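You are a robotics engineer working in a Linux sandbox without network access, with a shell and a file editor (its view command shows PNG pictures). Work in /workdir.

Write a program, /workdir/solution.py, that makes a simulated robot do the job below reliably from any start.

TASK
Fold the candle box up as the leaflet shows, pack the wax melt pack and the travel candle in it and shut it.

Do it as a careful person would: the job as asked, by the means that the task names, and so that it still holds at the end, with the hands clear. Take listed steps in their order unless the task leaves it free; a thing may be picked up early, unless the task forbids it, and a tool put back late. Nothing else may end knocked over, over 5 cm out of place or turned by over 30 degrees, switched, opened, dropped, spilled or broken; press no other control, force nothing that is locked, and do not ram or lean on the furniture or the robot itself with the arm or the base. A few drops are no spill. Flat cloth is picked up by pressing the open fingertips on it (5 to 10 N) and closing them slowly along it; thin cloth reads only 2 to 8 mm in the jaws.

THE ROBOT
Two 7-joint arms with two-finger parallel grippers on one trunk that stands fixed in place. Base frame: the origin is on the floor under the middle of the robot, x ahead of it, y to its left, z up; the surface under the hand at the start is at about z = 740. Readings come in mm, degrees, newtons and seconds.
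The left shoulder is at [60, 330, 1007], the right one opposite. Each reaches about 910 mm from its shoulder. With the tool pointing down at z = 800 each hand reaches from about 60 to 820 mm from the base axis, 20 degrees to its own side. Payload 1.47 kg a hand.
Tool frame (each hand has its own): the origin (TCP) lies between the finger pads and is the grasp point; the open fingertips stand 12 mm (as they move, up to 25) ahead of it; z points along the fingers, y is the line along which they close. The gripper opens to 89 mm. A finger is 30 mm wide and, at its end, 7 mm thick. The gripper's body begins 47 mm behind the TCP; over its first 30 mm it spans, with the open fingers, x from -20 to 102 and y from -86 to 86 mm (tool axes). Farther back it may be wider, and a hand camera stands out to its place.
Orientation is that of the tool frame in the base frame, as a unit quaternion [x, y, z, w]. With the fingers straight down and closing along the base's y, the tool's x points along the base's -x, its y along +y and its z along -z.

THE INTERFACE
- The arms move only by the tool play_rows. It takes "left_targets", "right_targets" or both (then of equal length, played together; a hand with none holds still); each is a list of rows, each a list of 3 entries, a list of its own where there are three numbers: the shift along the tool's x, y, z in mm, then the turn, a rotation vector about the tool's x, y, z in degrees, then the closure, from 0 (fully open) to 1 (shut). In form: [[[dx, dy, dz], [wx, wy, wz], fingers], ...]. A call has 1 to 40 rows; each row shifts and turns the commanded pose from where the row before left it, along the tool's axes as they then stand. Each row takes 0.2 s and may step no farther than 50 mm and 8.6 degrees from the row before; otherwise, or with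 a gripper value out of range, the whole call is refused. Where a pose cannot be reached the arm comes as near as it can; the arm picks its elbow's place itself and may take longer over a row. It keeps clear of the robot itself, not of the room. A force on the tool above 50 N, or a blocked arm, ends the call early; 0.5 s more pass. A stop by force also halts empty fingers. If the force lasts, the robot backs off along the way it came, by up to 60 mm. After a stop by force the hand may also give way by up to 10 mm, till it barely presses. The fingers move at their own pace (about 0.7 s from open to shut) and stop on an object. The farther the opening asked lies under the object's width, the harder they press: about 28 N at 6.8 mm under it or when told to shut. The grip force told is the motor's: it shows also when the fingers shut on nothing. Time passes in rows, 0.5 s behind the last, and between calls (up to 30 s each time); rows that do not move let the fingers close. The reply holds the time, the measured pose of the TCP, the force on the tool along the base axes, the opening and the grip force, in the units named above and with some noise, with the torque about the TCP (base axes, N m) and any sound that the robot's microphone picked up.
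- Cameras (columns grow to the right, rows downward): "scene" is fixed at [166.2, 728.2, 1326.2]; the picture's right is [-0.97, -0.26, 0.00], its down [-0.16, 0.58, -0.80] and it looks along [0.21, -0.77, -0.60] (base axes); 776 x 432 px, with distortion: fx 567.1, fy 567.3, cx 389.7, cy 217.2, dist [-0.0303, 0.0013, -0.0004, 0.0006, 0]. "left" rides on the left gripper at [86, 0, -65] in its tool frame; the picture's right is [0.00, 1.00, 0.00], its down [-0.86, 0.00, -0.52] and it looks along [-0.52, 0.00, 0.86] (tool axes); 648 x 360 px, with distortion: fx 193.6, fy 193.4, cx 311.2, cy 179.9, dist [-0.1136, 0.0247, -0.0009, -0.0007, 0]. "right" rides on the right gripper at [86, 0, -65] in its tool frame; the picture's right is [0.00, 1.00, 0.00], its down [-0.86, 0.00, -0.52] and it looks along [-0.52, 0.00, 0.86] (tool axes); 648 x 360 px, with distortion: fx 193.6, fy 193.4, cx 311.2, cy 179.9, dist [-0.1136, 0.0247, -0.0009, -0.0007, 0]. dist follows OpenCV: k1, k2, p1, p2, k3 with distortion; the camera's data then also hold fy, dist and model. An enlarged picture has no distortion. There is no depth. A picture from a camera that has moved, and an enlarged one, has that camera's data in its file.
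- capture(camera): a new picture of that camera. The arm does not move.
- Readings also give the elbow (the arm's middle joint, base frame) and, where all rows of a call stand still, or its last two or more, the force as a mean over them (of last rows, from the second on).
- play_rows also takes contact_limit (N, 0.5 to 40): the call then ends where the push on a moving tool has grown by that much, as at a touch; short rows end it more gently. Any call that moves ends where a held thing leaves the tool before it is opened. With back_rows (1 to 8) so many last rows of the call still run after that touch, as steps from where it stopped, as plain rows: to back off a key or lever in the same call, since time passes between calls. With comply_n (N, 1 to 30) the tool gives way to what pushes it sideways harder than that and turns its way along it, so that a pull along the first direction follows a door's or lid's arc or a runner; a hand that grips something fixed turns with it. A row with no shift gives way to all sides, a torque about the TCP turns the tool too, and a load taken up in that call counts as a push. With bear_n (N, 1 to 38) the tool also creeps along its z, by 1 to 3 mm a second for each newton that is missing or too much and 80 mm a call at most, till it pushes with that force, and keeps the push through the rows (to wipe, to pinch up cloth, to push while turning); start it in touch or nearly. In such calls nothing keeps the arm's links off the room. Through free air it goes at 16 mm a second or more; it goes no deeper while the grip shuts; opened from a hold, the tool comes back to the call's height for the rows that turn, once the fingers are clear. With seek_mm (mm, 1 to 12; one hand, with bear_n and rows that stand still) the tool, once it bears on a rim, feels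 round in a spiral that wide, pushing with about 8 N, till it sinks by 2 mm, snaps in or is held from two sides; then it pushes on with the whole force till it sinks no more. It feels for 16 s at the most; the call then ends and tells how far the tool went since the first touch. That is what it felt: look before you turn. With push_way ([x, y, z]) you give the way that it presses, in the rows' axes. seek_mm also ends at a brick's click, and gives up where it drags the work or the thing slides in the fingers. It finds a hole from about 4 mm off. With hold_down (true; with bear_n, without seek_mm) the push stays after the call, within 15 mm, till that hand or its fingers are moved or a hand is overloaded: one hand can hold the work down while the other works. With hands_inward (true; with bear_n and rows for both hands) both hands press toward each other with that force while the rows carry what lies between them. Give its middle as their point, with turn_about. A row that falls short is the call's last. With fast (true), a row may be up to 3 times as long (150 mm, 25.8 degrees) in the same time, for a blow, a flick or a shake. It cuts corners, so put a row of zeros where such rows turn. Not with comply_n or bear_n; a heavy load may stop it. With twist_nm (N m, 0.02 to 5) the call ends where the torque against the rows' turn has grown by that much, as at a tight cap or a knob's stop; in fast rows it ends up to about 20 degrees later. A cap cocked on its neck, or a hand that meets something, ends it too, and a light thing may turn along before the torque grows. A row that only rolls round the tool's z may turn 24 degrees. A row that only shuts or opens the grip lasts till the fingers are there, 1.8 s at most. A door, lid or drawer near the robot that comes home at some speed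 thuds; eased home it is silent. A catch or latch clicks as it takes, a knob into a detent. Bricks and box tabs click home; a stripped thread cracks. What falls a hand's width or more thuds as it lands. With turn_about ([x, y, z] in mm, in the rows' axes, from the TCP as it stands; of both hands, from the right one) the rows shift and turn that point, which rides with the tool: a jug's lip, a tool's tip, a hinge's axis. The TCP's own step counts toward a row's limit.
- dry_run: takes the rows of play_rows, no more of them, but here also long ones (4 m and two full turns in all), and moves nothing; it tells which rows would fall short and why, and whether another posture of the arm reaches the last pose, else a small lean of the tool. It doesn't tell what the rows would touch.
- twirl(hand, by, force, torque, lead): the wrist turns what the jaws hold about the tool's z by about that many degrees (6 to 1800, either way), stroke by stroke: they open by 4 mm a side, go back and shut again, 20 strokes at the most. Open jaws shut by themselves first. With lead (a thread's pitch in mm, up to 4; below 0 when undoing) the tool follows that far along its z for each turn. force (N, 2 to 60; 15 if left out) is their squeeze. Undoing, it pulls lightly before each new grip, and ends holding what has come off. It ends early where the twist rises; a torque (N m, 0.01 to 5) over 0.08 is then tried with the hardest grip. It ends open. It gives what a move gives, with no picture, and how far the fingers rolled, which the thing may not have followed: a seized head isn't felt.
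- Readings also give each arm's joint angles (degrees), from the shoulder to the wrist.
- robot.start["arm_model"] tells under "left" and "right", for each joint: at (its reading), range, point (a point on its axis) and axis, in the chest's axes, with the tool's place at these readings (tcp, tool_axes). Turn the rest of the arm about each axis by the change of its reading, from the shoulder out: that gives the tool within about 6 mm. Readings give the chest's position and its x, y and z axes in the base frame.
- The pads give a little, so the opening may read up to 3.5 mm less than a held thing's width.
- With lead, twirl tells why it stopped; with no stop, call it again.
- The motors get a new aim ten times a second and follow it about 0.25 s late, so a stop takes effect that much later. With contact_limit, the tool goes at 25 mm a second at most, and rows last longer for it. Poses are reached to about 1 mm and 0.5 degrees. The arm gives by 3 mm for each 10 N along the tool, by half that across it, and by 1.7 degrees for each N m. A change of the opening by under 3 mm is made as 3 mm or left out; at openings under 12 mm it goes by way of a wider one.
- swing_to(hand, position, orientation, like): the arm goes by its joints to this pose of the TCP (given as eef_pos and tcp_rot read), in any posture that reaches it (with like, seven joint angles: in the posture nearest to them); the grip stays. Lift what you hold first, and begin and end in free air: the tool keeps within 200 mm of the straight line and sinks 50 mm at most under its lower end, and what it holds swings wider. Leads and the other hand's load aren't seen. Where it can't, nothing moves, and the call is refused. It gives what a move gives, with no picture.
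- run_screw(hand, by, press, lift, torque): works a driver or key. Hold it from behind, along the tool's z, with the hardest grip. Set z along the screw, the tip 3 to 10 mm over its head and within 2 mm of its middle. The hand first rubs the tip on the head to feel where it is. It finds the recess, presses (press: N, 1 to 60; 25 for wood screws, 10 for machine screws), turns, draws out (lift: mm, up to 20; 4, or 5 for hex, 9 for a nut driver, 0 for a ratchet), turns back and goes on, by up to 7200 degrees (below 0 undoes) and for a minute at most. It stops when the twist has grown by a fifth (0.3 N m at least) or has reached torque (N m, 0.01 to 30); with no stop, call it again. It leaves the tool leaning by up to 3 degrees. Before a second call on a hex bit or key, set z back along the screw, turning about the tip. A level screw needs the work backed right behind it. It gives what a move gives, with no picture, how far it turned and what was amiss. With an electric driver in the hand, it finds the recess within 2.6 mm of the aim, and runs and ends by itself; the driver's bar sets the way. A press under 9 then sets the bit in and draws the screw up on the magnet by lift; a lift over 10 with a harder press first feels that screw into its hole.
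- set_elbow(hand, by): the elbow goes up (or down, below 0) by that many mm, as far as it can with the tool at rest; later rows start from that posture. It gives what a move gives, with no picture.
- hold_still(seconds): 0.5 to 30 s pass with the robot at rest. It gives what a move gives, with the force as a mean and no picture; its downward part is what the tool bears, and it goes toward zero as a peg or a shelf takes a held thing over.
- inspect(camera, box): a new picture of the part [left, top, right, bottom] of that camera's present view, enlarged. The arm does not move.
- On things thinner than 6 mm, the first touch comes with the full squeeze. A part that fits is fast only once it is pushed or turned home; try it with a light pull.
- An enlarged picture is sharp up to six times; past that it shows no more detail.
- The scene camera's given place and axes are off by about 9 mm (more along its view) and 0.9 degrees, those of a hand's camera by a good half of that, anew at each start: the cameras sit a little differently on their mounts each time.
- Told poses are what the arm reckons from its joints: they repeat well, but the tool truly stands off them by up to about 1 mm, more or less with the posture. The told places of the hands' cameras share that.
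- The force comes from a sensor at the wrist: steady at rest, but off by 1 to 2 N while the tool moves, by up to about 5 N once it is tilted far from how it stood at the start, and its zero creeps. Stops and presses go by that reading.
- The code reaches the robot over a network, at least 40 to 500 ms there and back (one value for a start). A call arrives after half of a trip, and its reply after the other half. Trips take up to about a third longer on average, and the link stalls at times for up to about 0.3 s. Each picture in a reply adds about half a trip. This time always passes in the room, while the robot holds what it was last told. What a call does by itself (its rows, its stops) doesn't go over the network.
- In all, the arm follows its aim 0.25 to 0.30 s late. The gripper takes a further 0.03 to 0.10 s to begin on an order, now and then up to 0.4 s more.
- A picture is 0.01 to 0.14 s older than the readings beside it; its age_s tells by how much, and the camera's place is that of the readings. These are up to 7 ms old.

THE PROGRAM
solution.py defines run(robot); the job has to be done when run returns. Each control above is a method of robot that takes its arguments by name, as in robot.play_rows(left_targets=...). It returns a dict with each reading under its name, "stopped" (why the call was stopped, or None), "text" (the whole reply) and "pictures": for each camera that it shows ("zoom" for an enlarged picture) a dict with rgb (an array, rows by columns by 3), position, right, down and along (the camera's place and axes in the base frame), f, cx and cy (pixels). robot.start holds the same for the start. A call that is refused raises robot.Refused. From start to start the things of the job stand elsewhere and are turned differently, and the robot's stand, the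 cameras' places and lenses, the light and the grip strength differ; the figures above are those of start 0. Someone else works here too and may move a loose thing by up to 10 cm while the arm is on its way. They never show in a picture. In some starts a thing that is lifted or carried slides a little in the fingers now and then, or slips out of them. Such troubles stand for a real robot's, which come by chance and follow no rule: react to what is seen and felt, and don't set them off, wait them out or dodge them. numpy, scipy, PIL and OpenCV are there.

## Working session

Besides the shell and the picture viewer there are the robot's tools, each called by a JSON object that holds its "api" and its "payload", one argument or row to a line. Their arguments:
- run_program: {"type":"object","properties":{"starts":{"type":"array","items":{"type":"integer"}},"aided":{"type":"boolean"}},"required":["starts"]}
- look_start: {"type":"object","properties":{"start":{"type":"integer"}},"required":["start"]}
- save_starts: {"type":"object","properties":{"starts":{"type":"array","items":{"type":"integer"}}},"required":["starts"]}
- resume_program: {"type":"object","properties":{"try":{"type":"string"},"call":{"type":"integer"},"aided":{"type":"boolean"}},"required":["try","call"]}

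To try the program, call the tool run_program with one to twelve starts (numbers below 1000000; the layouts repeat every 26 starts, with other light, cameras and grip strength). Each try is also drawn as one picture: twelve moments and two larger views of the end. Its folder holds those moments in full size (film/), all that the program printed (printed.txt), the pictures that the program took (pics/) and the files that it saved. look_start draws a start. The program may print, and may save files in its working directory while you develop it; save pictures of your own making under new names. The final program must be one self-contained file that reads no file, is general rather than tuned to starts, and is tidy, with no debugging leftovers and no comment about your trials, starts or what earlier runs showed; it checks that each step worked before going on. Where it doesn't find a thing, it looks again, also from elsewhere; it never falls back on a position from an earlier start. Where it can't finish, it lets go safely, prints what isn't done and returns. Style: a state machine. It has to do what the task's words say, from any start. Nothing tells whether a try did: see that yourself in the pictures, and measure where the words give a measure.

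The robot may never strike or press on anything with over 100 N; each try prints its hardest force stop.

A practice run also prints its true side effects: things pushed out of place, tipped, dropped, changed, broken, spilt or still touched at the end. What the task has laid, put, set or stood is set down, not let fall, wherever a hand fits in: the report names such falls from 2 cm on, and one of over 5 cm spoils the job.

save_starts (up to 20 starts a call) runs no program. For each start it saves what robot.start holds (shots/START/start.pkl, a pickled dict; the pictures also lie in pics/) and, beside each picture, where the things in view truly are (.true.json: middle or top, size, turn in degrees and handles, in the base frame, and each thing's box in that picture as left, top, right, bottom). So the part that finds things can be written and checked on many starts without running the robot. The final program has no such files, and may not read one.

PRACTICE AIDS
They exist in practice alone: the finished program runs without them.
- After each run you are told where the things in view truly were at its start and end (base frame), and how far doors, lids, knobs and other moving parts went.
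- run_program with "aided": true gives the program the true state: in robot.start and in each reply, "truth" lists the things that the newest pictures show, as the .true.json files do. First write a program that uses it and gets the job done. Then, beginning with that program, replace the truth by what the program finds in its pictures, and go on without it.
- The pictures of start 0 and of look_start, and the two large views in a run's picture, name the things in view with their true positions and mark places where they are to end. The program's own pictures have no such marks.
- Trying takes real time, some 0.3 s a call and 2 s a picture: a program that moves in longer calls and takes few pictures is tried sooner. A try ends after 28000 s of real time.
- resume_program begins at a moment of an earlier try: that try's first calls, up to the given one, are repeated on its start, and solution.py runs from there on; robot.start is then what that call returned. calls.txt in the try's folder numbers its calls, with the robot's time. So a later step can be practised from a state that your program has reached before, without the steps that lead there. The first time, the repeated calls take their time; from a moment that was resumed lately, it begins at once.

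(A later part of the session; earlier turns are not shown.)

```bash
cd /workdir; cat src/p1_base.py
```

```text
"""Folds the candle box, packs the wax melt pack and the travel candle in it and shuts it.

The job is a state machine (class Job). Every state looks first, acts, and checks what it did.
Motions are written in the box frame: origin in the middle of the box floor on the table,
+Y toward the lid, +X toward the side that is nearer to the robot, z up. The "front" hand works
at the front wall, the "rear" hand at the lid. Lengths are in mm, angles in degrees, forces in N.
"""
import copy
import re
from collections import Counter, namedtuple
from contextlib import suppress
from functools import partial
from itertools import product, takewhile

import cv2
import numpy as np
from scipy.spatial.transform import Rotation

TABLE = 740.0
X, Y, UP = np.eye(3)


class Failed(Exception):
    """A step did not work."""


# ---------------------------------------------------------------------------- geometry

def vec(*values):
    return np.array(values, float)


def sind(angle):
    return np.sin(np.radians(angle))


def cosd(angle):
    return np.cos(np.radians(angle))


def turn(axis, angle):
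    """The rotation about a unit axis."""
    return cv2.Rodrigues(np.radians(angle) * np.asarray(axis, float))[0]


def rotation_between(start, end):
    """The rotation vector that takes one frame to another, in the first one's axes."""
    return Rotation.from_matrix(start.T @ end).as_rotvec(degrees=True)


def frame(z, x):
    z = z / np.linalg.norm(z)
    x = x - z * (x @ z)
    x = x / np.linalg.norm(x)
    return np.column_stack([x, np.cross(z, x), z])


def cuboid(low, high):
    return np.array(list(product(*zip(low, high))), float)


# ---------------------------------------------------------------------------- arms and grippers

OPEN = 88.8
PAD_HALF_WIDTH = 15.0
PAD_THICKNESS = 6.5
GRIPPER_SOLIDS = [cuboid((-24, -56, z - 28), (36, 56, z)) for z in range(-44, -200, -28)] + [
    cuboid((30, -22, -104), (114, 22, -60)), cuboid((-58, -22, -124), (-24, 22, -76))]
# Balls round the gripper (x, y, z in the tool frame and radius) and the arm's radius, with some room.
GRIPPER_BALLS = np.array([(0, 0, -230, 55), (0, 0, -180, 50), (-38, 0, -100, 32), (60, 0, -82, 28), (93, 0, -82, 30),
                          *((0, side * y, z, radius) for side in (1, -1) for y, z, radius in
                            ((22, -130, 40), (22, -75, 40), (62, -42, 26), (30, 0, 28)))], float)
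ARM_RADIUS = 70.0
MAST = vec(-95, 0)      # the post between the robot's arms

Way = namedtuple("Way", "position axes closure")


def tool(camera, lean=0.0, toward=0.0):
    """Fingers down, the camera at one azimuth, the wrist leant toward another."""
    upright = frame(-UP, vec(cosd(camera), sind(camera), 0))
    return turn((-sind(toward), cosd(toward), 0), lean) @ upright


def tip_depth(width):
    """How far the fingertips stand ahead of the TCP at this opening."""
    return np.sqrt(55.0 ** 2 - (width / 2 - 8.9) ** 2) - 29.8


FINGER_EDGE = (-PAD_HALF_WIDTH, 0, tip_depth(0))    # the shut fingertips' edge away from the camera


def closure(width):
    return float(np.clip(1 - width / OPEN, 0, 1))


def divide(start, end, count):
    """So many even steps from one waypoint to the next."""
    spin = np.radians(rotation_between(start.axes, end.axes))
    return [Way(start.position + share * (end.position - start.position),
                start.axes @ cv2.Rodrigues(share * spin)[0], end.closure)
            for share in np.arange(1, count + 1) / count]


def steps_needed(start, end, step):
    shift = np.linalg.norm(end.position - start.position)
    spin = rotation_between(start.axes, end.axes)
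    most = 23.0 if shift < 0.01 and np.linalg.norm(spin[:2]) < 0.01 else 8.0
    return int(np.ceil(max(shift / step, np.linalg.norm(spin) / most, 0.5) - 1e-6))


def gripper_balls(position, axes):
    return np.c_[position + GRIPPER_BALLS[:, :3] @ axes.T, GRIPPER_BALLS[:, 3]]


def crowding(balls, others):
    """Grows as two sets of balls overlap; each is given moment by moment, or once if it is at rest."""
    if balls.ndim == others.ndim == 3:
        balls, others = balls[:len(others)], others[:len(balls)]
    ours, theirs = balls[..., :, None, :], others[..., None, :, :]
    overlap = ours[..., 3] + theirs[..., 3] - np.linalg.norm(ours[..., :3] - theirs[..., :3], axis=-1)
    return (np.maximum(0, overlap.max(axis=(0, 2))) ** 2).sum() / 120


class Chain:
    """An arm's kinematics, for choosing postures that later rows can follow."""

    def __init__(self, start, name):
        model = start["arm_model"][name]
        chest, axes = np.array(start["chest position"]), np.array(start["chest axes"]).T
        self.outward = 1 if name == "left" else -1
        self.home = np.array(model["at"])
        self.low, self.high = np.array(model["range"]).T
        self.points = np.array(model["point"]) @ axes.T + chest
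        self.axes = np.array(model["axis"]) @ axes.T
        self.axes /= np.linalg.norm(self.axes, axis=1, keepdims=True)
        self.tcp = axes @ model["tcp"] + chest
        self.tool = Rotation.from_matrix(axes @ np.array(model["tool_axes"]).T).as_matrix()
        self.side_room = np.inf if name == "left" else 450.0

    def forward(self, joints):
        """The tool's position and axes, and each joint's point and axis."""
        spin, shift = np.eye(3), np.zeros(3)
        points, axes = np.empty((7, 3)), np.empty((7, 3))
        for i, angle in enumerate(joints - self.home):
            points[i], axes[i] = spin @ self.points[i] + shift, spin @ self.axes[i]
            spin = spin @ turn(self.axes[i], angle)
            shift = points[i] - spin @ self.points[i]
        return spin @ self.tcp + shift, spin @ self.tool, points, axes

    @staticmethod
    def jacobian(position, points, axes):
        return np.vstack([np.cross(axes, position - points).T / 300, axes.T])

    def solve(self, way, joints):
        """The joints at a waypoint, found by the least motion from these; None if out of reach."""
        for _ in range(30):
            position, axes, points, joint_axes = self.forward(joints)
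            spin = axes @ cv2.Rodrigues(axes.T @ way.axes)[0].ravel()
            error = np.concatenate([(way.position - position) / 300, spin])
            size = np.linalg.norm(error)
            if size < 1e-3:
                return joints
            jacobian = self.jacobian(position, points, joint_axes)
            damped = jacobian @ jacobian.T + 1e-4 * np.eye(6)
            change = jacobian.T @ np.linalg.solve(damped, error * min(1, 0.3 / size))
            joints = joints + np.degrees(change)
        return None

    @staticmethod
    def skeleton(points, axes):
        """Points along the arm, from the middle of the upper arm to the wrist."""
        elbow, wrist = points[3], points[5]
        bend = wrist - axes[4] * (axes[4] @ (wrist - elbow))
        return np.vstack([(points[1] + elbow) / 2, elbow, np.linspace(bend, wrist, 8)])

    def strains(self, joints):
        """Penalties for an arm far out or near the mast, a low elbow, singular postures and joint limits."""
        position, tool_axes, points, axes = self.forward(joints)
        elbow, wrist, flange = self.outward * vec(points[3], points[5], position - 280 * tool_axes[:, 2])[:, 1]
        beyond = max(elbow + 85 * abs(axes[3, 1]), wrist + 15, flange) + 55 - self.side_room
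        gap = np.linalg.norm(self.skeleton(points, axes)[:, :2] - MAST, axis=1).min()
        ease = np.linalg.svd(self.jacobian(position, points, axes), compute_uv=False)[-1]
        margin = np.delete(np.minimum(joints - self.low, self.high - joints), 3).min()
        shortfalls = (beyond, 115 - gap, 1250 - points[3, 2], 0.35 - ease, 30 - abs(joints[5]), 30 - margin)
        return ((np.maximum(0, shortfalls) / (18, 8, 60, 0.055, 9, 13)) ** (4, 2, 2, 2, 2, 4)) * (5, 1, 1, 1, 1, 2)

    def swing_strain(self, path):
        """Grows as a swing takes the arm near things, or the tool down or off the straight line."""
        places = np.array([self.forward(joints)[0] for joints in path])
        astray = np.linalg.norm(places - np.linspace(places[0], places[-1], len(path)), axis=1).max()
        sunk = places[[0, -1], 2].min() - places[:, 2].min()
        return max(self.strains(joints)[:2].sum() for joints in path) + (astray / 110) ** 4 + (sunk / 25) ** 4

    def balls(self, joints):
        """Balls round the arm and the gripper."""
        position, axes, points, joint_axes = self.forward(joints)
        arm = self.skeleton(points, joint_axes)
        return np.vstack([np.c_[arm, np.full(len(arm), ARM_RADIUS)], gripper_balls(position, axes)])

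    def follow(self, joints, ways):
        """The joints at each waypoint when rows lead through them, and the worst strain on the way."""
        worst, here, path = self.strains(joints), ways[0], []
        for way in ways:
            count = steps_needed(here, way, 20.0)
            if count > 1:
                for row in divide(here, way, (count + 2) // 3):
                    reached = self.solve(row, joints)
                    joints = joints if reached is None else reached
                    worst = np.maximum(worst, 500 if reached is None else self.strains(joints))
                here = way
            path.append(joints)
        return path, worst.sum()

    def postures(self, way):
        """Some easy postures at a waypoint that differ in the elbow's place or the wrist's roll."""
        offset = way.position - self.points[0]
        bearing = -self.outward * np.degrees(np.arctan2(offset[1], offset[0]))
        found = []
        for swivel, tilt, roll in product((0, -35, 35, -70, 70), (-15, 15, -45, 45), (-110, 110)):
            joints = self.solve(way, vec(bearing + swivel, tilt, -swivel, 120, 0, 60, roll))
            if joints is not None:
                joints = (joints + 180) % 360 - 180
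                if (self.strains(joints).sum() < 50 and np.all((self.low < joints) & (joints < self.high))
                        and all(np.abs(joints - other).max() > 10 for other in found)):
                    found.append(joints)
        return found


# How an arm may follow waypoints: by rows alone, or after a swing into a posture. transit holds its
# balls on the way to the first waypoint, limbs the arm's balls at each of them.
Course = namedtuple("Course", "swing cost transit limbs")
Swing = namedtuple("Swing", "start end posture")


class Hand:
    """One hand: its readings and its last waypoint (aim)."""

    def __init__(self, name, readings):
        self.name, self.readings = name, readings
        self.chain = Chain(readings, name)
        self.aim = Way(self.position, self.axes, closure(self.width))

    def read(self, key):
        return np.array(self.readings[f"{self.name}_{key}"], float)

    position = property(lambda self: self.read("eef_pos"))
    axes = property(lambda self: Rotation.from_quat(self.read("tcp_rot")).as_matrix())
    force = property(lambda self: self.read("contact_force"))
    width = property(lambda self: float(self.read("grip_width")))
    joints = property(lambda self: self.read("joint angles"))

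    def aim_where_it_is(self):
        self.aim = Way(self.position, self.axes, self.aim.closure)

    def shifted(self, shift=(0, 0, 0), width=None):
        """The present aim, shifted along the base axes."""
        return Way(self.aim.position + shift, self.aim.axes,
                   self.aim.closure if width is None else closure(width))

    def aloft(self, way, other, room=200):
        """A waypoint near this one with room for a swing, also from the other hand's position."""
        x, y, z = way.position + 60 * UP
        if np.hypot(x - other[0], y - other[1]) < room:
            y = other[1] + room * self.chain.outward
        return Way(vec(min(x, 560), y, max(z, TABLE + 210)), way.axes, self.aim.closure)

    def courses(self, ways, other=None):
        """The courses for following waypoints; with the other hand's position, also those with a swing."""
        chain = self.chain

        def rows(joints, start, end, count):
            return chain.follow(joints, [start, *divide(start, end, count)])
        options = [(None, *rows(self.joints, self.aim, ways[0], 9))]
        if other is not None:
            for room in (200, 120, 0):
                start = self.aloft(self.aim, other, room)
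                rising, at_first = rows(self.joints, self.aim, start, 3)
                if at_first < 20:
                    break
            for end in (self.aloft(ways[0], other), start._replace(axes=ways[0].axes)):
                for posture in chain.postures(end):
                    swinging = np.linspace(rising[-1], posture, 10)
                    sinking, at_last = rows(posture, end, ways[0], 4)
                    effort = 5 + np.abs(posture - rising[-1]).sum() / 300 + chain.swing_strain(swinging)
                    options.append((Swing(start, end, posture), [*rising, *swinging, *sinking],
                                    at_first + at_last / 2 + effort))
        found = []
        for swing, transit, cost in options:
            path, strain = chain.follow(transit[-1], ways)
            found.append(Course(swing, strain + cost / (1 if swing else 2), np.array([*map(chain.balls, transit[1:])]),
                                np.array([chain.balls(at)[:-len(GRIPPER_BALLS)] for at in path])))
        return found

    def solids(self):
        """Convex hulls of the gripper's body and the forearm, which may hide things."""
        position, axes = self.position, self.axes
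        links = [*self.chain.forward(self.joints)[2][3:6], position - 230 * axes[:, 2]]
        block = cuboid((-48,) * 3, (48,) * 3)
        return ([position + solid @ axes.T for solid in GRIPPER_SOLIDS]
                + [point + block for a, b in zip(links, links[1:]) for point in np.linspace(a, b, 5)])


# One step of a rehearsed state: each hand's waypoint, and the hands that approach theirs in it.
Moment = namedtuple("Moment", "ways approaching")


class Body:
    """Moves both hands through waypoints given in the base frame."""

    def __init__(self, robot):
        self.robot = robot
        self.readings = dict(robot.start)
        self.left, self.right = self.hands = [Hand(n, self.readings) for n in ("left", "right")]
        self.script = []

    def call(self, control, **arguments):
        try:
            reply = getattr(self.robot, control)(**arguments)
        except self.robot.Refused as refusal:
            raise Failed(f"{control} was refused: {refusal}") from None
        self.readings.update(reply)
        return reply

    def require(self, fine, trouble):
        if not fine:
            raise Failed(trouble)

    def wait(self, seconds):
        self.call("hold_still", seconds=seconds)

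    def move(self, hand, *ways, **options):
        return self.play({hand: ways}, **options)

    def play(self, paths, step=35.0, **options):
        """Plays equally long lists of waypoints together; returns the last reply."""
        hands, legs = list(paths), list(zip(*paths.values()))
        for _ in range(12):
            rows, last = [], [hand.aim for hand in hands]
            for leg in legs:
                count = max(steps_needed(a, b, step) for a, b in zip(last, leg))
                rows += zip(*(divide(a, b, count) for a, b in zip(last, leg)))
                last = leg
            reply = self.play_rows(hands, rows[:40], options)
            stop, done = reply["stopped"], 40
            if stop and "left the tool" in stop:
                row = re.search(r"row (\d+)", stop)
                done = int(row.group(1)) - 1 if row else 0
            elif stop and "as was asked" in stop:
                return reply
            elif stop:
                raise Failed(stop)
            legs = rows[done:]
            if not legs:
                return reply
        raise Failed("the move was interrupted again and again")

    def play_rows(self, hands, rows, options):
        targets = {}
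        for hand, ways in zip(hands, zip(*rows)):
            targets[hand.name + "_targets"] = [
                [(a.axes.T @ (b.position - a.position)).tolist(),
                 rotation_between(a.axes, b.axes).tolist(), b.closure]
                for a, b in zip((hand.aim, *ways), ways)]
        reply = self.call("play_rows", **targets, **options)
        misses = re.findall(r"short by ([\d.]+) mm and ([\d.]+) degrees", reply["text"])
        for hand, way in zip(hands, rows[-1]):
            hand.aim = way
            if reply["stopped"] or misses:
                hand.aim_where_it_is()
            elif "bear_n" in options:
                hand.aim = way._replace(position=hand.position)
        if any(float(mm) > 4 or float(degrees) > 4 for mm, degrees in misses):
            raise Failed("a pose was out of reach")
        return reply

    def bear(self, hand, force, direction, seconds=2.0, stay=False, shift=(0, 0, 0)):
        """Pushes along a direction of the base frame; with stay, till the hand is next moved."""
        if force > 15 and -hand.force @ direction < 4:
            self.bear(hand, 8, direction, 1.0, stay)
        way = hand.aim.axes.T @ direction / np.linalg.norm(direction)
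        keep = {"hold_down": True} if stay else {}
        return self.move(hand, *[hand.shifted(shift)] * round(seconds / 0.2), step=3, bear_n=force,
                         push_way=way.tolist(), **keep)

    def rise(self, height, *hands):
        """Lifts hands straight up into free air, where aim and pose agree again."""
        self.play({hand: [hand.shifted(UP * max(0, TABLE + height - hand.aim.position[2]))] * 2
                   for hand in hands})
        for hand in hands:
            if (np.linalg.norm(hand.position - hand.aim.position) > 1.5
                    or np.linalg.norm(rotation_between(hand.axes, hand.aim.axes)) > 1):
                hand.aim_where_it_is()

    def approach(self, hovers):
        """Takes hands to waypoints in free air, the farther one first, in postures fit for what is to follow."""
        ahead = self.moments_ahead(hovers)
        waiting = sorted(hovers, key=lambda hand: hovers[hand].position[0])
        while waiting:
            hand = waiting.pop()
            courses = self.best_courses(hand, ahead, bool(waiting))
            for other in waiting:
                self.give_way(other, courses[0].transit)
            self.take_course(hand, hovers[hand], courses)

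    def other(self, hand):
        return self.right if hand is self.left else self.left

    def moments_ahead(self, hovers):
        """What the script expects from this approach on."""
        while self.script and not self.script[0].approaching:
            self.script.pop(0)
        self.script = self.script[1:]
        return [Moment({hand.name: hovers.get(hand, hand.aim) for hand in self.hands}, ()), *self.script]

    def courses_ahead(self, hand, other, ahead, may_swing):
        """A hand's courses up to its next approach, past the other hand's gripper."""
        ahead = list(takewhile(lambda moment: hand.name not in moment.approaching, ahead))
        gripper = np.array([gripper_balls(*moment.ways[other.name][:2]) for moment in ahead])
        return [course._replace(cost=course.cost + crowding(course.limbs, gripper))
                for course in hand.courses([moment.ways[hand.name] for moment in ahead],
                                           other.position if may_swing else None)]

    def best_courses(self, hand, ahead, other_is_free):
        """A hand's courses that suit what lies ahead of both arms; best first."""
        other = self.other(hand)
        standing = other.chain.balls(other.joints)
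        for may_swing in (False, True):
            theirs = self.courses_ahead(other, hand, ahead, may_swing and other_is_free)
            ours = self.courses_ahead(hand, other, ahead, may_swing)
            costs = [our.cost + (0 if other_is_free else crowding(our.transit, standing))
                     + min(their.cost + crowding(our.limbs, their.limbs) for their in theirs) for our in ours]
            if costs[0] < 12:
                break
        return [ours[i]._replace(cost=costs[i]) for i in np.argsort(costs)]

    def give_way(self, hand, transit):
        """Moves a hand toward its own side till its arm is clear of the other's transit."""
        ways = [hand.shifted(distance * hand.chain.outward * Y) for distance in range(0, 301, 50)]
        for way, joints in zip(ways, hand.chain.follow(hand.joints, ways)[0]):
            if crowding(transit, hand.chain.balls(joints)) < 2:
                break
        if way is not ways[0]:
            courses = hand.courses([way], self.other(hand).position)
            self.take_course(hand, way, sorted(courses, key=lambda course: course.cost + crowding(
                transit, course.transit[-1]) + crowding(course.transit, transit[0])))

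    def take_course(self, hand, way, courses):
        """Goes to a waypoint by the first of these courses for which the robot finds a way."""
        for course in courses:
            self.require(course.cost < courses[0].cost + 100, f"the {hand.name} arm found no safe way")
            if course.swing is None or self.swing(hand, *course.swing):
                break
        self.move(hand, way, step=45.0)

    def swing(self, hand, start, end, posture):
        """Goes by rows to one waypoint and by the joints to another; tells whether the robot would."""
        if hand.aim is not start:
            self.move(hand, start, step=45.0)
            hand.aim = start
        try:
            self.call("swing_to", hand=hand.name, position=end.position.tolist(), like=posture.tolist(),
                      orientation=Rotation.from_matrix(end.axes).as_quat().tolist())
        except Failed:
            return False
        hand.aim = end
        self.require(np.linalg.norm(hand.position - end.position) < 5, "the arm did not reach its posture")
        return True
```

```bash
cd /workdir; cat src/p2_vision.py
```

```text
# ---------------------------------------------------------------------------- the things' shapes

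HALF = 1.3                      # half the card's thickness; hinges lie this high
FLOOR_X, FLOOR_Y = 69.0, 64.0   # hinge lines round the floor
EAR_Y = 60.7
SIDE, WALL, WALL_TOP = 39.5, 39.0, 7.0
LID_X, LID, FLAP = 64.4, 118.0, 30.0
FRONT_MIDDLE = -60.5            # middle of the doubled front wall

Panel = namedtuple("Panel", "name parent hinge outward outline")


def symmetric(*half):
    return [*half, *((-x, y) for x, y in reversed(half))]


def box_panels():
    """The flat blank's convex panels, parents first; each folds upward about its hinge."""
    panels = [
        Panel("floor", None, None, None, symmetric((69, -64), (69, 64))),
        Panel("front", "floor", (0, -64), -Y, symmetric((70.5, -103), (70.5, -64))),
        Panel("top", "front", (0, -103), -Y, symmetric((66, -110), (66, -103))),
        Panel("inner", "top", (0, -110), -Y, symmetric((63, -148), (66, -110))),
        Panel("back", "floor", (0, 64), Y, symmetric((70.5, 64), (70.5, 103))),
        Panel("lid", "back", (0, 103), Y, symmetric((64.4, 103), (64.4, 221))),
        Panel("flap", "lid", (0, 221), Y, symmetric((58.5, 221), (58.5, 236), (47.5, 251)))]
    wing = [(0, 6), (5, 8), (12, 12), (19, 20), (26, 30), (31, 40), (31, 98), (0, 109)]
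    for side, s in (("near", 1), ("far", -1)):
        def flipped(*points):
            return [(s * x, y) for x, y in points]
        panels += [
            Panel(side, "floor", (s * 69, 0), s * X,
                  flipped((69, -60.7), (108.5, -60.7), (108.5, 60.7), (69, 60.7))),
            Panel(side + " front ear", side, (0, -60.7), -Y,
                  flipped((71.5, -60.7), (71.5, -111), (96.5, -111), (106.5, -92), (106.5, -60.7))),
            Panel(side + " back ear", side, (0, 60.7), Y,
                  flipped((71.5, 60.7), (71.5, 107), (97.5, 107), (106.5, 89), (106.5, 60.7))),
            Panel(side + " wing", "lid", (s * 64.4, 0), s * X,
                  flipped(*((64.4 + depth, 103 + along) for depth, along in wing))),
            Panel(side + " tab", "inner", None, None,
                  flipped((19.5, -148), (19.5, -151.3), (56, -151.3), (56, -148)))]
    return panels


def prism(outline, height):
    return np.array([(x, y, z) for z in (0, height) for x, y in outline], float)


PANELS = box_panels()
SLABS = [prism(panel.outline, 2 * HALF) for panel in PANELS]
HINGES = [panel.name for panel in PANELS if panel.hinge is not None]


def box_axes(box):
    """The box frame's axes; they are left-handed when the lid lies to the robot's left."""
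    return turn(UP, box["yaw"]) * (box["mirror"], 1, 1)


def box_solids(box):
    """The panels' corners in the base frame.

    box holds x, y, yaw, mirror, each hinge's angle, how far the floor has risen about the near
    side's hinge, and its pitch about the blank's front end.
    """
    spin, shift = box_axes(box), vec(box["x"], box["y"], TABLE)
    for pivot, tilt in ((-150 * Y, turn(X, box["pitch"])), (vec(FLOOR_X, 0, HALF), turn(Y, box["rise"]))):
        spin, shift = spin @ tilt, shift + spin @ (pivot - tilt @ pivot)
    placed, solids = {None: (spin, shift)}, []
    for panel, slab in zip(PANELS, SLABS):
        spin, shift = placed[panel.parent]
        if panel.hinge is not None:
            angle = box[panel.name] + box["rise"] * (panel.name == "near")
            hinge = vec(*panel.hinge, HALF)
            fold = turn((panel.outward[1], -panel.outward[0], 0), angle)
            spin, shift = spin @ fold, shift + spin @ (hinge - fold @ hinge)
        placed[panel.name] = spin, shift
        solids.append(slab @ spin.T + shift)
    return solids


def rings(*sizes):
    """Level circles, each given by its radius and height."""
    return np.array([(radius * cosd(angle), radius * sind(angle), height)
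                     for radius, height in sizes for angle in range(0, 360, 20)])


# label: the part of the top that is not of the item's colour; slot: its place in the box frame;
# camera: where the hand's camera points there.
Item = namedtuple("Item", "name colour shape label width slot camera")
WAX = Item("wax melt pack", "mint", prism(symmetric((25, -46), (25, 46)), 24), None, 50, (-24, 5), -90)
CANDLE = Item("travel candle", "copper", rings((25, 0), (27, 23), (25.5, 28)), rings((23, 28)), 54, (33, 5), 180)


def wall_form(front, top, inner, sides, ears):
    return {"front": front, "top": top, "inner": inner, "near": sides, "far": sides,
            "near front ear": ears, "far front ear": ears}


def lid_form(back, lid, wings, flap):
    return {"back": back, "lid": lid, "near wing": wings, "far wing": wings, "flap": flap}


# How the front wall may be found while it is being folded, and the lid while it is being shut.
WALL_FLAT, WALL_RAISED = wall_form(2, 0, 0, 76, 83), wall_form(48, 5, 5, 76, 83)
WALL_CURLED, WALL_LOCKED = wall_form(52, 34, 69, 76, 83), wall_form(89, 84, 96, 88, 90)
SPRUNG_OPEN, WINGS_IN = lid_form(50, 35, 55, 54), lid_form(90, 70, 86, 54)
FLAP_OUTSIDE, FLAP_IN = lid_form(87, 81, 86, 52), lid_form(87, 89, 86, 89)


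# ---------------------------------------------------------------------------- seeing

CANVAS = (820, 440)
CELL = 4.0
PLAN = np.stack(np.meshgrid(np.arange(100, 820, CELL), np.arange(-560, 640, CELL), [TABLE],
                            indexing="ij"), -1)[:, :, 0]


class Camera:
    """A hand camera: its lens, the table's colour in it and how it truly sits on its mount."""

    def __init__(self, picture):
        self.focal, self.centre = picture["f"], (vec(*CANVAS) - 1) / 2
        lens = np.array([[picture["f"], 0, picture["cx"]],
                         [0, picture.get("fy", picture["f"]), picture["cy"]], [0, 0, 1]])
        ideal = np.array([[self.focal, 0, self.centre[0]], [0, self.focal, self.centre[1]], [0, 0, 1]])
        self.maps = cv2.initUndistortRectifyMap(lens, np.array(picture.get("dist", np.zeros(5))), None,
                                                ideal, CANVAS, cv2.CV_32FC1)
        self.error = np.zeros(6)
        self.white = None


class View:
    """A picture without distortion, its colours told apart relative to the table's."""

    def __init__(self, camera, picture, solids):
        self.camera = camera
        self.position = np.array(picture["position"], float)
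        self.axes = np.array([picture[key] for key in ("right", "down", "along")], float)
        raw = np.asarray(picture["rgb"], np.float32)
        rgb = cv2.remap(cv2.GaussianBlur(raw, (0, 0), 0.7), *camera.maps, cv2.INTER_LINEAR)
        inside = cv2.remap(np.ones(raw.shape[:2], np.float32), *camera.maps, cv2.INTER_LINEAR) > 0.99
        in_front = [solid for solid in solids if self.local(solid)[:, 2].min() > 10]
        self.seen = inside & (self.draw(in_front) == 0)
        if camera.white is None:
            table = self.sample(rgb * self.seen[..., None], PLAN[55:115, 75:225]).reshape(-1, 3)
            pale = table.min(axis=1)
            camera.white = np.median(table[pale >= np.percentile(pale[pale > 0], 60)], axis=0) + 2
        self.rgb = (rgb + 2) / camera.white
        red, self.light, blue = np.log(self.rgb).transpose(2, 0, 1)
        ruddy, warm = red - self.light, self.light - blue
        brown = ruddy > 0.07 - 0.028 * self.light
        self.card = self.seen & brown & (warm < 0.55) & (ruddy < 0.32) & (self.light > -1.9)
        self.bare = self.seen & ~brown & (self.light > -1.3)
        self.cloth = (warm > 0.5) | (ruddy < -0.13)
        green = cv2.GaussianBlur(ruddy, (0, 0), 1.0)
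        off_cloth = cv2.blur(np.float32(green < -0.11), (11, 11)) < 0.25
        self.colours = {"mint": (green < -0.038) & off_cloth & (self.light > -0.9),
                        "copper": (ruddy > 0.11) & (ruddy > 0.85 * warm + 0.02) & (self.light > -1.8)}

    def local(self, points):
        local = (points - self.position) @ self.axes.T
        error = self.camera.error
        return local @ cv2.Rodrigues(np.radians(error[3:]))[0].T + error[:3]

    def project(self, points):
        local = self.local(points)
        return local[..., :2] / np.maximum(local[..., 2:], 10) * self.camera.focal + self.camera.centre

    def sample(self, image, points):
        return self.lookup(image, self.project(points))

    @staticmethod
    def lookup(image, pixels):
        return cv2.remap(image.astype(np.float32, copy=False), pixels.astype(np.float32), None,
                         cv2.INTER_LINEAR)

    def draw(self, solids):
        """The mask that convex solids cover."""
        mask = np.zeros(CANVAS[::-1], np.uint8)
        for solid in solids:
            corners = np.round(np.clip(self.project(solid), -4000, 4000) * 8).astype(np.int32)
            cv2.fillConvexPoly(mask, cv2.convexHull(corners), 1, shift=3)
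        return mask

    def outline(self, solids):
        """Points on the solids' common silhouette: two corners, the share between, the normal.

        The normal is the unit of later measures: a pixel long, or a millimetre where that is more.
        """
        rows, first = [], 0
        for solid in solids:
            pixels, depths = self.project(solid), self.local(solid)[:, 2]
            if depths.min() > 15:
                hull = cv2.convexHull(pixels.astype(np.float32), returnPoints=False).ravel()
                for a, b in zip(hull, np.roll(hull, -1)):
                    edge = pixels[b] - pixels[a]
                    length = np.linalg.norm(edge)
                    count = int(min(length, np.linalg.norm(solid[b] - solid[a])) / 3)
                    for share in (np.arange(count) + 0.5) / max(count, 1):
                        unit = max(1, self.camera.focal * ((1 - share) / depths[a] + share / depths[b]))
                        rows.append((first + a, first + b, share, *(unit / length * vec(edge[1], -edge[0]))))
            first += len(solid)
        rows = np.array(rows).reshape(-1, 5)
        if len(rows):
            beyond = self.trace(np.vstack(solids), rows) + 2 * rows[:, 3:]
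            rows = rows[self.lookup(self.draw(solids), beyond[None])[0] < 0.2]
        return rows

    def trace(self, corners, rows):
        pixels = self.project(corners)
        a, b = pixels[rows[:, 0].astype(int)], pixels[rows[:, 1].astype(int)]
        return a + rows[:, 2:3] * (b - a)

    def edges(self, pixels, normals, span):
        """How far along each normal the card ends (nan if it doesn't), and where that can be told."""
        reach = np.arange(-span, span + 0.1, 0.5)
        lines = pixels[:, None] + reach[:, None] * normals[:, None]
        card, bare = self.lookup(self.card, lines), self.lookup(self.bare, lines)
        drop = cv2.blur(card[:, :-1] * bare[:, 1:], (3, 1))
        middle = reach[np.argmax(drop * (1 - 0.01 * np.abs(reach[1:])), axis=1)] + 0.25
        close = pixels[:, None] + (middle[:, None] + np.arange(-3, 3.1, 0.5))[..., None] * normals[:, None]
        tint = self.lookup(self.rgb[..., 0] - self.rgb[..., 1], close)
        inner, outer = tint[:, :2].mean(axis=1), tint[:, -2:].mean(axis=1)
        share = np.clip((tint - outer[:, None]) / np.maximum(inner - outer, 1e-3)[:, None], 0, 1)
        offset = middle - 3.25 + 0.5 * share.sum(axis=1)
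        clean = ((drop.max(axis=1) > 0.1) & (inner - outer > 0.012)
                 & (self.lookup(self.bare, close[:, -3:]).min(axis=1) > 0.5))
        telling = (card + bare)[:, np.abs(reach) <= 3].min(axis=1) > 0.5
        return np.where(clean, offset, np.nan), telling


def climb(score, guess, steps, rounds):
    """Pattern search over the entries named in steps, halving them after each round."""
    best, top = dict(guess), score(guess)
    for scale in 0.5 ** np.arange(rounds):
        for _ in range(6):
            before = top
            for key, sign in product(steps, (1, -1)):
                trial = {**best, key: best[key] + sign * scale * steps[key]}
                value = score(trial)
                if value > top:
                    best, top = trial, value
            if top == before:
                break
    return best, top


def find_blank(views):
    """The flat blank's rough x, y and yaw anywhere on the table, and how well it matches."""
    evidence = sum(view.sample(view.card.astype(int) - view.bare, PLAN) for view in views) / len(views)
    evidence = np.pad(evidence, 70).astype(np.float32)
    best = (-np.inf, 0, 0, 0)
    for yaw in range(0, 360, 4):
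        shape = np.zeros((141, 141), np.uint8)
        for slab in SLABS:
            corners = (slab @ turn(UP, yaw).T)[:, 1::-1] / CELL + 70
            cv2.fillConvexPoly(shape, cv2.convexHull(np.round(corners * 8).astype(np.int32)), 1, shift=3)
        template = 2.0 * shape - cv2.dilate(shape, np.ones((9, 9), np.uint8))
        match = cv2.matchTemplate(evidence, template.astype(np.float32), cv2.TM_CCORR)
        cell = np.unravel_index(match.argmax(), match.shape)
        best = max(best, (match[cell] / np.abs(template).sum(), *PLAN[cell][:2], yaw))
    return best


def match_box(views, box, steps):
    """Coarse fit: lays the box over as much card and as little bare table as it can."""
    evidence = [view.card.astype(np.float32) - view.bare for view in views]

    def score(trial):
        solids = box_solids(trial)
        return sum(cv2.mean(image * view.draw(solids))[0] for view, image in zip(views, evidence))
    return climb(score, box, steps, 4)[0]


Fit = namedtuple("Fit", "box agreement doubt")


def fit_box(views, box, spread, cameras=(), spans=(9, 6, 4, 3, 3)):
    """Fine fit of the box's silhouette to the card's edges.

    spread gives the entries that may change, each with its prior deviation. The mounts of the
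    cameras named are fitted along with them. The result tells the share of each view's
    silhouette that lies on an edge, and each entry's remaining deviation.
    """
    keys, prior, box = list(spread), box, dict(box)
    deviation = np.r_[[spread[key] for key in keys], np.tile([5, 5, 5, 0.6, 0.6, 0.6], len(cameras))]
    for span in spans:
        solids = box_solids(box)
        corners = np.vstack(solids)
        nudged = [np.vstack(box_solids({**box, key: box[key] + 0.1})) for key in keys]
        normal_matrix = np.diag(deviation ** -2.0)
        pull = np.concatenate([[prior[key] - box[key] for key in keys],
                               *(-camera.error for camera in cameras)]) / deviation ** 2
        agreement = []
        for view in views:
            rows = view.outline(solids)
            if len(rows) < 10:
                continue
            pixels, normals = view.trace(corners, rows), rows[:, 3:]
            moved = [view.trace(other, rows) for other in nudged]
            for camera, i in product(cameras, range(6)):
                camera.error[i] += 0.1
                moved.append(view.trace(corners, rows))
                camera.error[i] -= 0.1
            slopes = (((np.array(moved) - pixels) * normals).sum(axis=2) / (normals ** 2).sum(axis=1)).T / 0.1
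            offsets, telling = view.edges(pixels, normals, span)
            found = np.isfinite(offsets)
            offsets = np.where(found, offsets, 0)
            weights = found / (1 + (offsets / (span / 3.5)) ** 2) ** 2 / 1.5 ** 2
            normal_matrix += slopes.T @ (slopes * weights[:, None])
            pull += slopes.T @ (weights * offsets)
            agreement.append(((found & telling & (np.abs(offsets) < 1.8)).sum(), telling.sum()))
        covariance = np.linalg.inv(normal_matrix)
        change = covariance @ pull
        for key, value in zip(keys, change):
            box[key] += value
        for camera, value in zip(cameras, change[len(keys):].reshape(-1, 6)):
            camera.error += value
    return Fit(box, np.array(agreement).reshape(-1, 2), dict(zip(keys, np.sqrt(np.diag(covariance)))))


def placed(shape, place):
    return shape @ turn(UP, place["yaw"]).T + (place["x"], place["y"], place["z"])


def find_item(item, views, region, base=TABLE):
    """The item's x, y and yaw within a region of the plan, or None if it isn't to be seen there."""
    masks = [view.colours[item.colour] & view.seen for view in views]
    known = [mask | (view.seen & (view.light > -1.1)) for view, mask in zip(views, masks)]
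    halfway = PLAN + UP * (base - TABLE + item.shape[:, 2].mean())
    plan = sum(view.sample(mask, halfway) for view, mask in zip(views, masks))
    density = (cv2.GaussianBlur(plan, (0, 0), 5) - cv2.GaussianBlur(plan, (0, 0), 12)) * region

    def overlap(place):
        both = either = 0
        solid = placed(item.shape, place)
        for view, coloured, telling in zip(views, masks, known):
            inner = view.draw([solid]) > 0
            outer = view.draw([1.8 * solid - 0.8 * solid.mean(axis=0)]) > 0
            if item.label is not None:
                inner &= view.draw([placed(item.label, place)]) == 0
            both += np.count_nonzero(inner & coloured)
            either += np.count_nonzero((inner & telling) | (outer & coloured))
        return both / (either + 30)

    if item is CANDLE:
        steps, offsets = {"x": 6, "y": 6}, list(product(range(-27, 28, 9), range(-27, 28, 9), [0]))
    else:
        steps, offsets = {"x": 12, "y": 12, "yaw": 12}, list(product([0], [0], range(0, 180, 20)))
    best, top = None, 0.45
    for _ in range(6):
        cell = np.unravel_index(density.argmax(), density.shape)
        if density[cell] < 0.02:
            break
        cv2.circle(density, (int(cell[1]), int(cell[0])), 15, 0, cv2.FILLED)
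        x, y, _ = PLAN[cell]
        seeds = [{"x": x + dx, "y": y + dy, "z": base, "yaw": yaw} for dx, dy, yaw in offsets]
        place, value = climb(overlap, max(seeds, key=overlap), steps, 5)
        if value > top:
            best, top = place, value
    return best


def cloth_plan(views):
    """The cells of the plan that most views show under cloth."""
    votes = sum(view.sample(view.cloth & view.seen, PLAN) for view in views)
    voters = sum(view.sample(view.seen & (view.light > -1.3), PLAN) for view in views)
    return votes > 0.6 * voters + 0.1


def work_area(views, box):
    """The x of the table's front edge, and the y of the cloths on both sides of the blank."""
    middle = np.abs(PLAN[0, :, 1] - box["y"]) < 250
    steps = 0
    for view in views:
        light = view.sample(view.light, PLAN)
        seen = cv2.erode(view.sample(view.seen & ~view.card, PLAN), np.ones((5, 5))) > 0.99
        steps = steps + (np.clip(light[2:] - light[:-2], -0.3, 0.3) * (seen[2:] & seen[:-2]))[:, middle]
    ahead = PLAN[1:-1, 0, 0]
    edge = ahead[np.argmax(steps.sum(axis=1) * (ahead < box["x"]))]
    band = (PLAN[:, 0, 0] > edge + 20) & (PLAN[:, 0, 0] < edge + 220)
    taken = PLAN[0, cloth_plan(views)[band].sum(axis=0) >= 4, 1]
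    right = max(taken[taken < box["y"] - 100], default=box["y"] - 320)
    left = min(taken[taken > box["y"] + 100], default=box["y"] + 320)
    return edge, right, left


def find_snag(views, box):
    """Where to pinch a cloth that lies on the blank's end; None if the blank is free."""
    card = np.zeros(PLAN.shape[:2], np.uint8)
    for solid in box_solids(box):
        cells = np.round((solid - PLAN[0, 0])[:, 1::-1] / CELL).astype(np.int32)
        cv2.fillConvexPoly(card, cv2.convexHull(cells), 1)
    cloth = np.uint8(cloth_plan(views))
    solid = CELL * cv2.distanceTransform(cloth, cv2.DIST_L2, 5) >= 12
    distance = CELL * (cv2.distanceTransform(1 - card, cv2.DIST_L2, 5) - cv2.distanceTransform(card, cv2.DIST_L2, 5))
    if not solid.any() or distance[solid].min() > 18:
        return None
    return PLAN[solid & (distance < distance[solid].min() + 5)].mean(axis=0)
```

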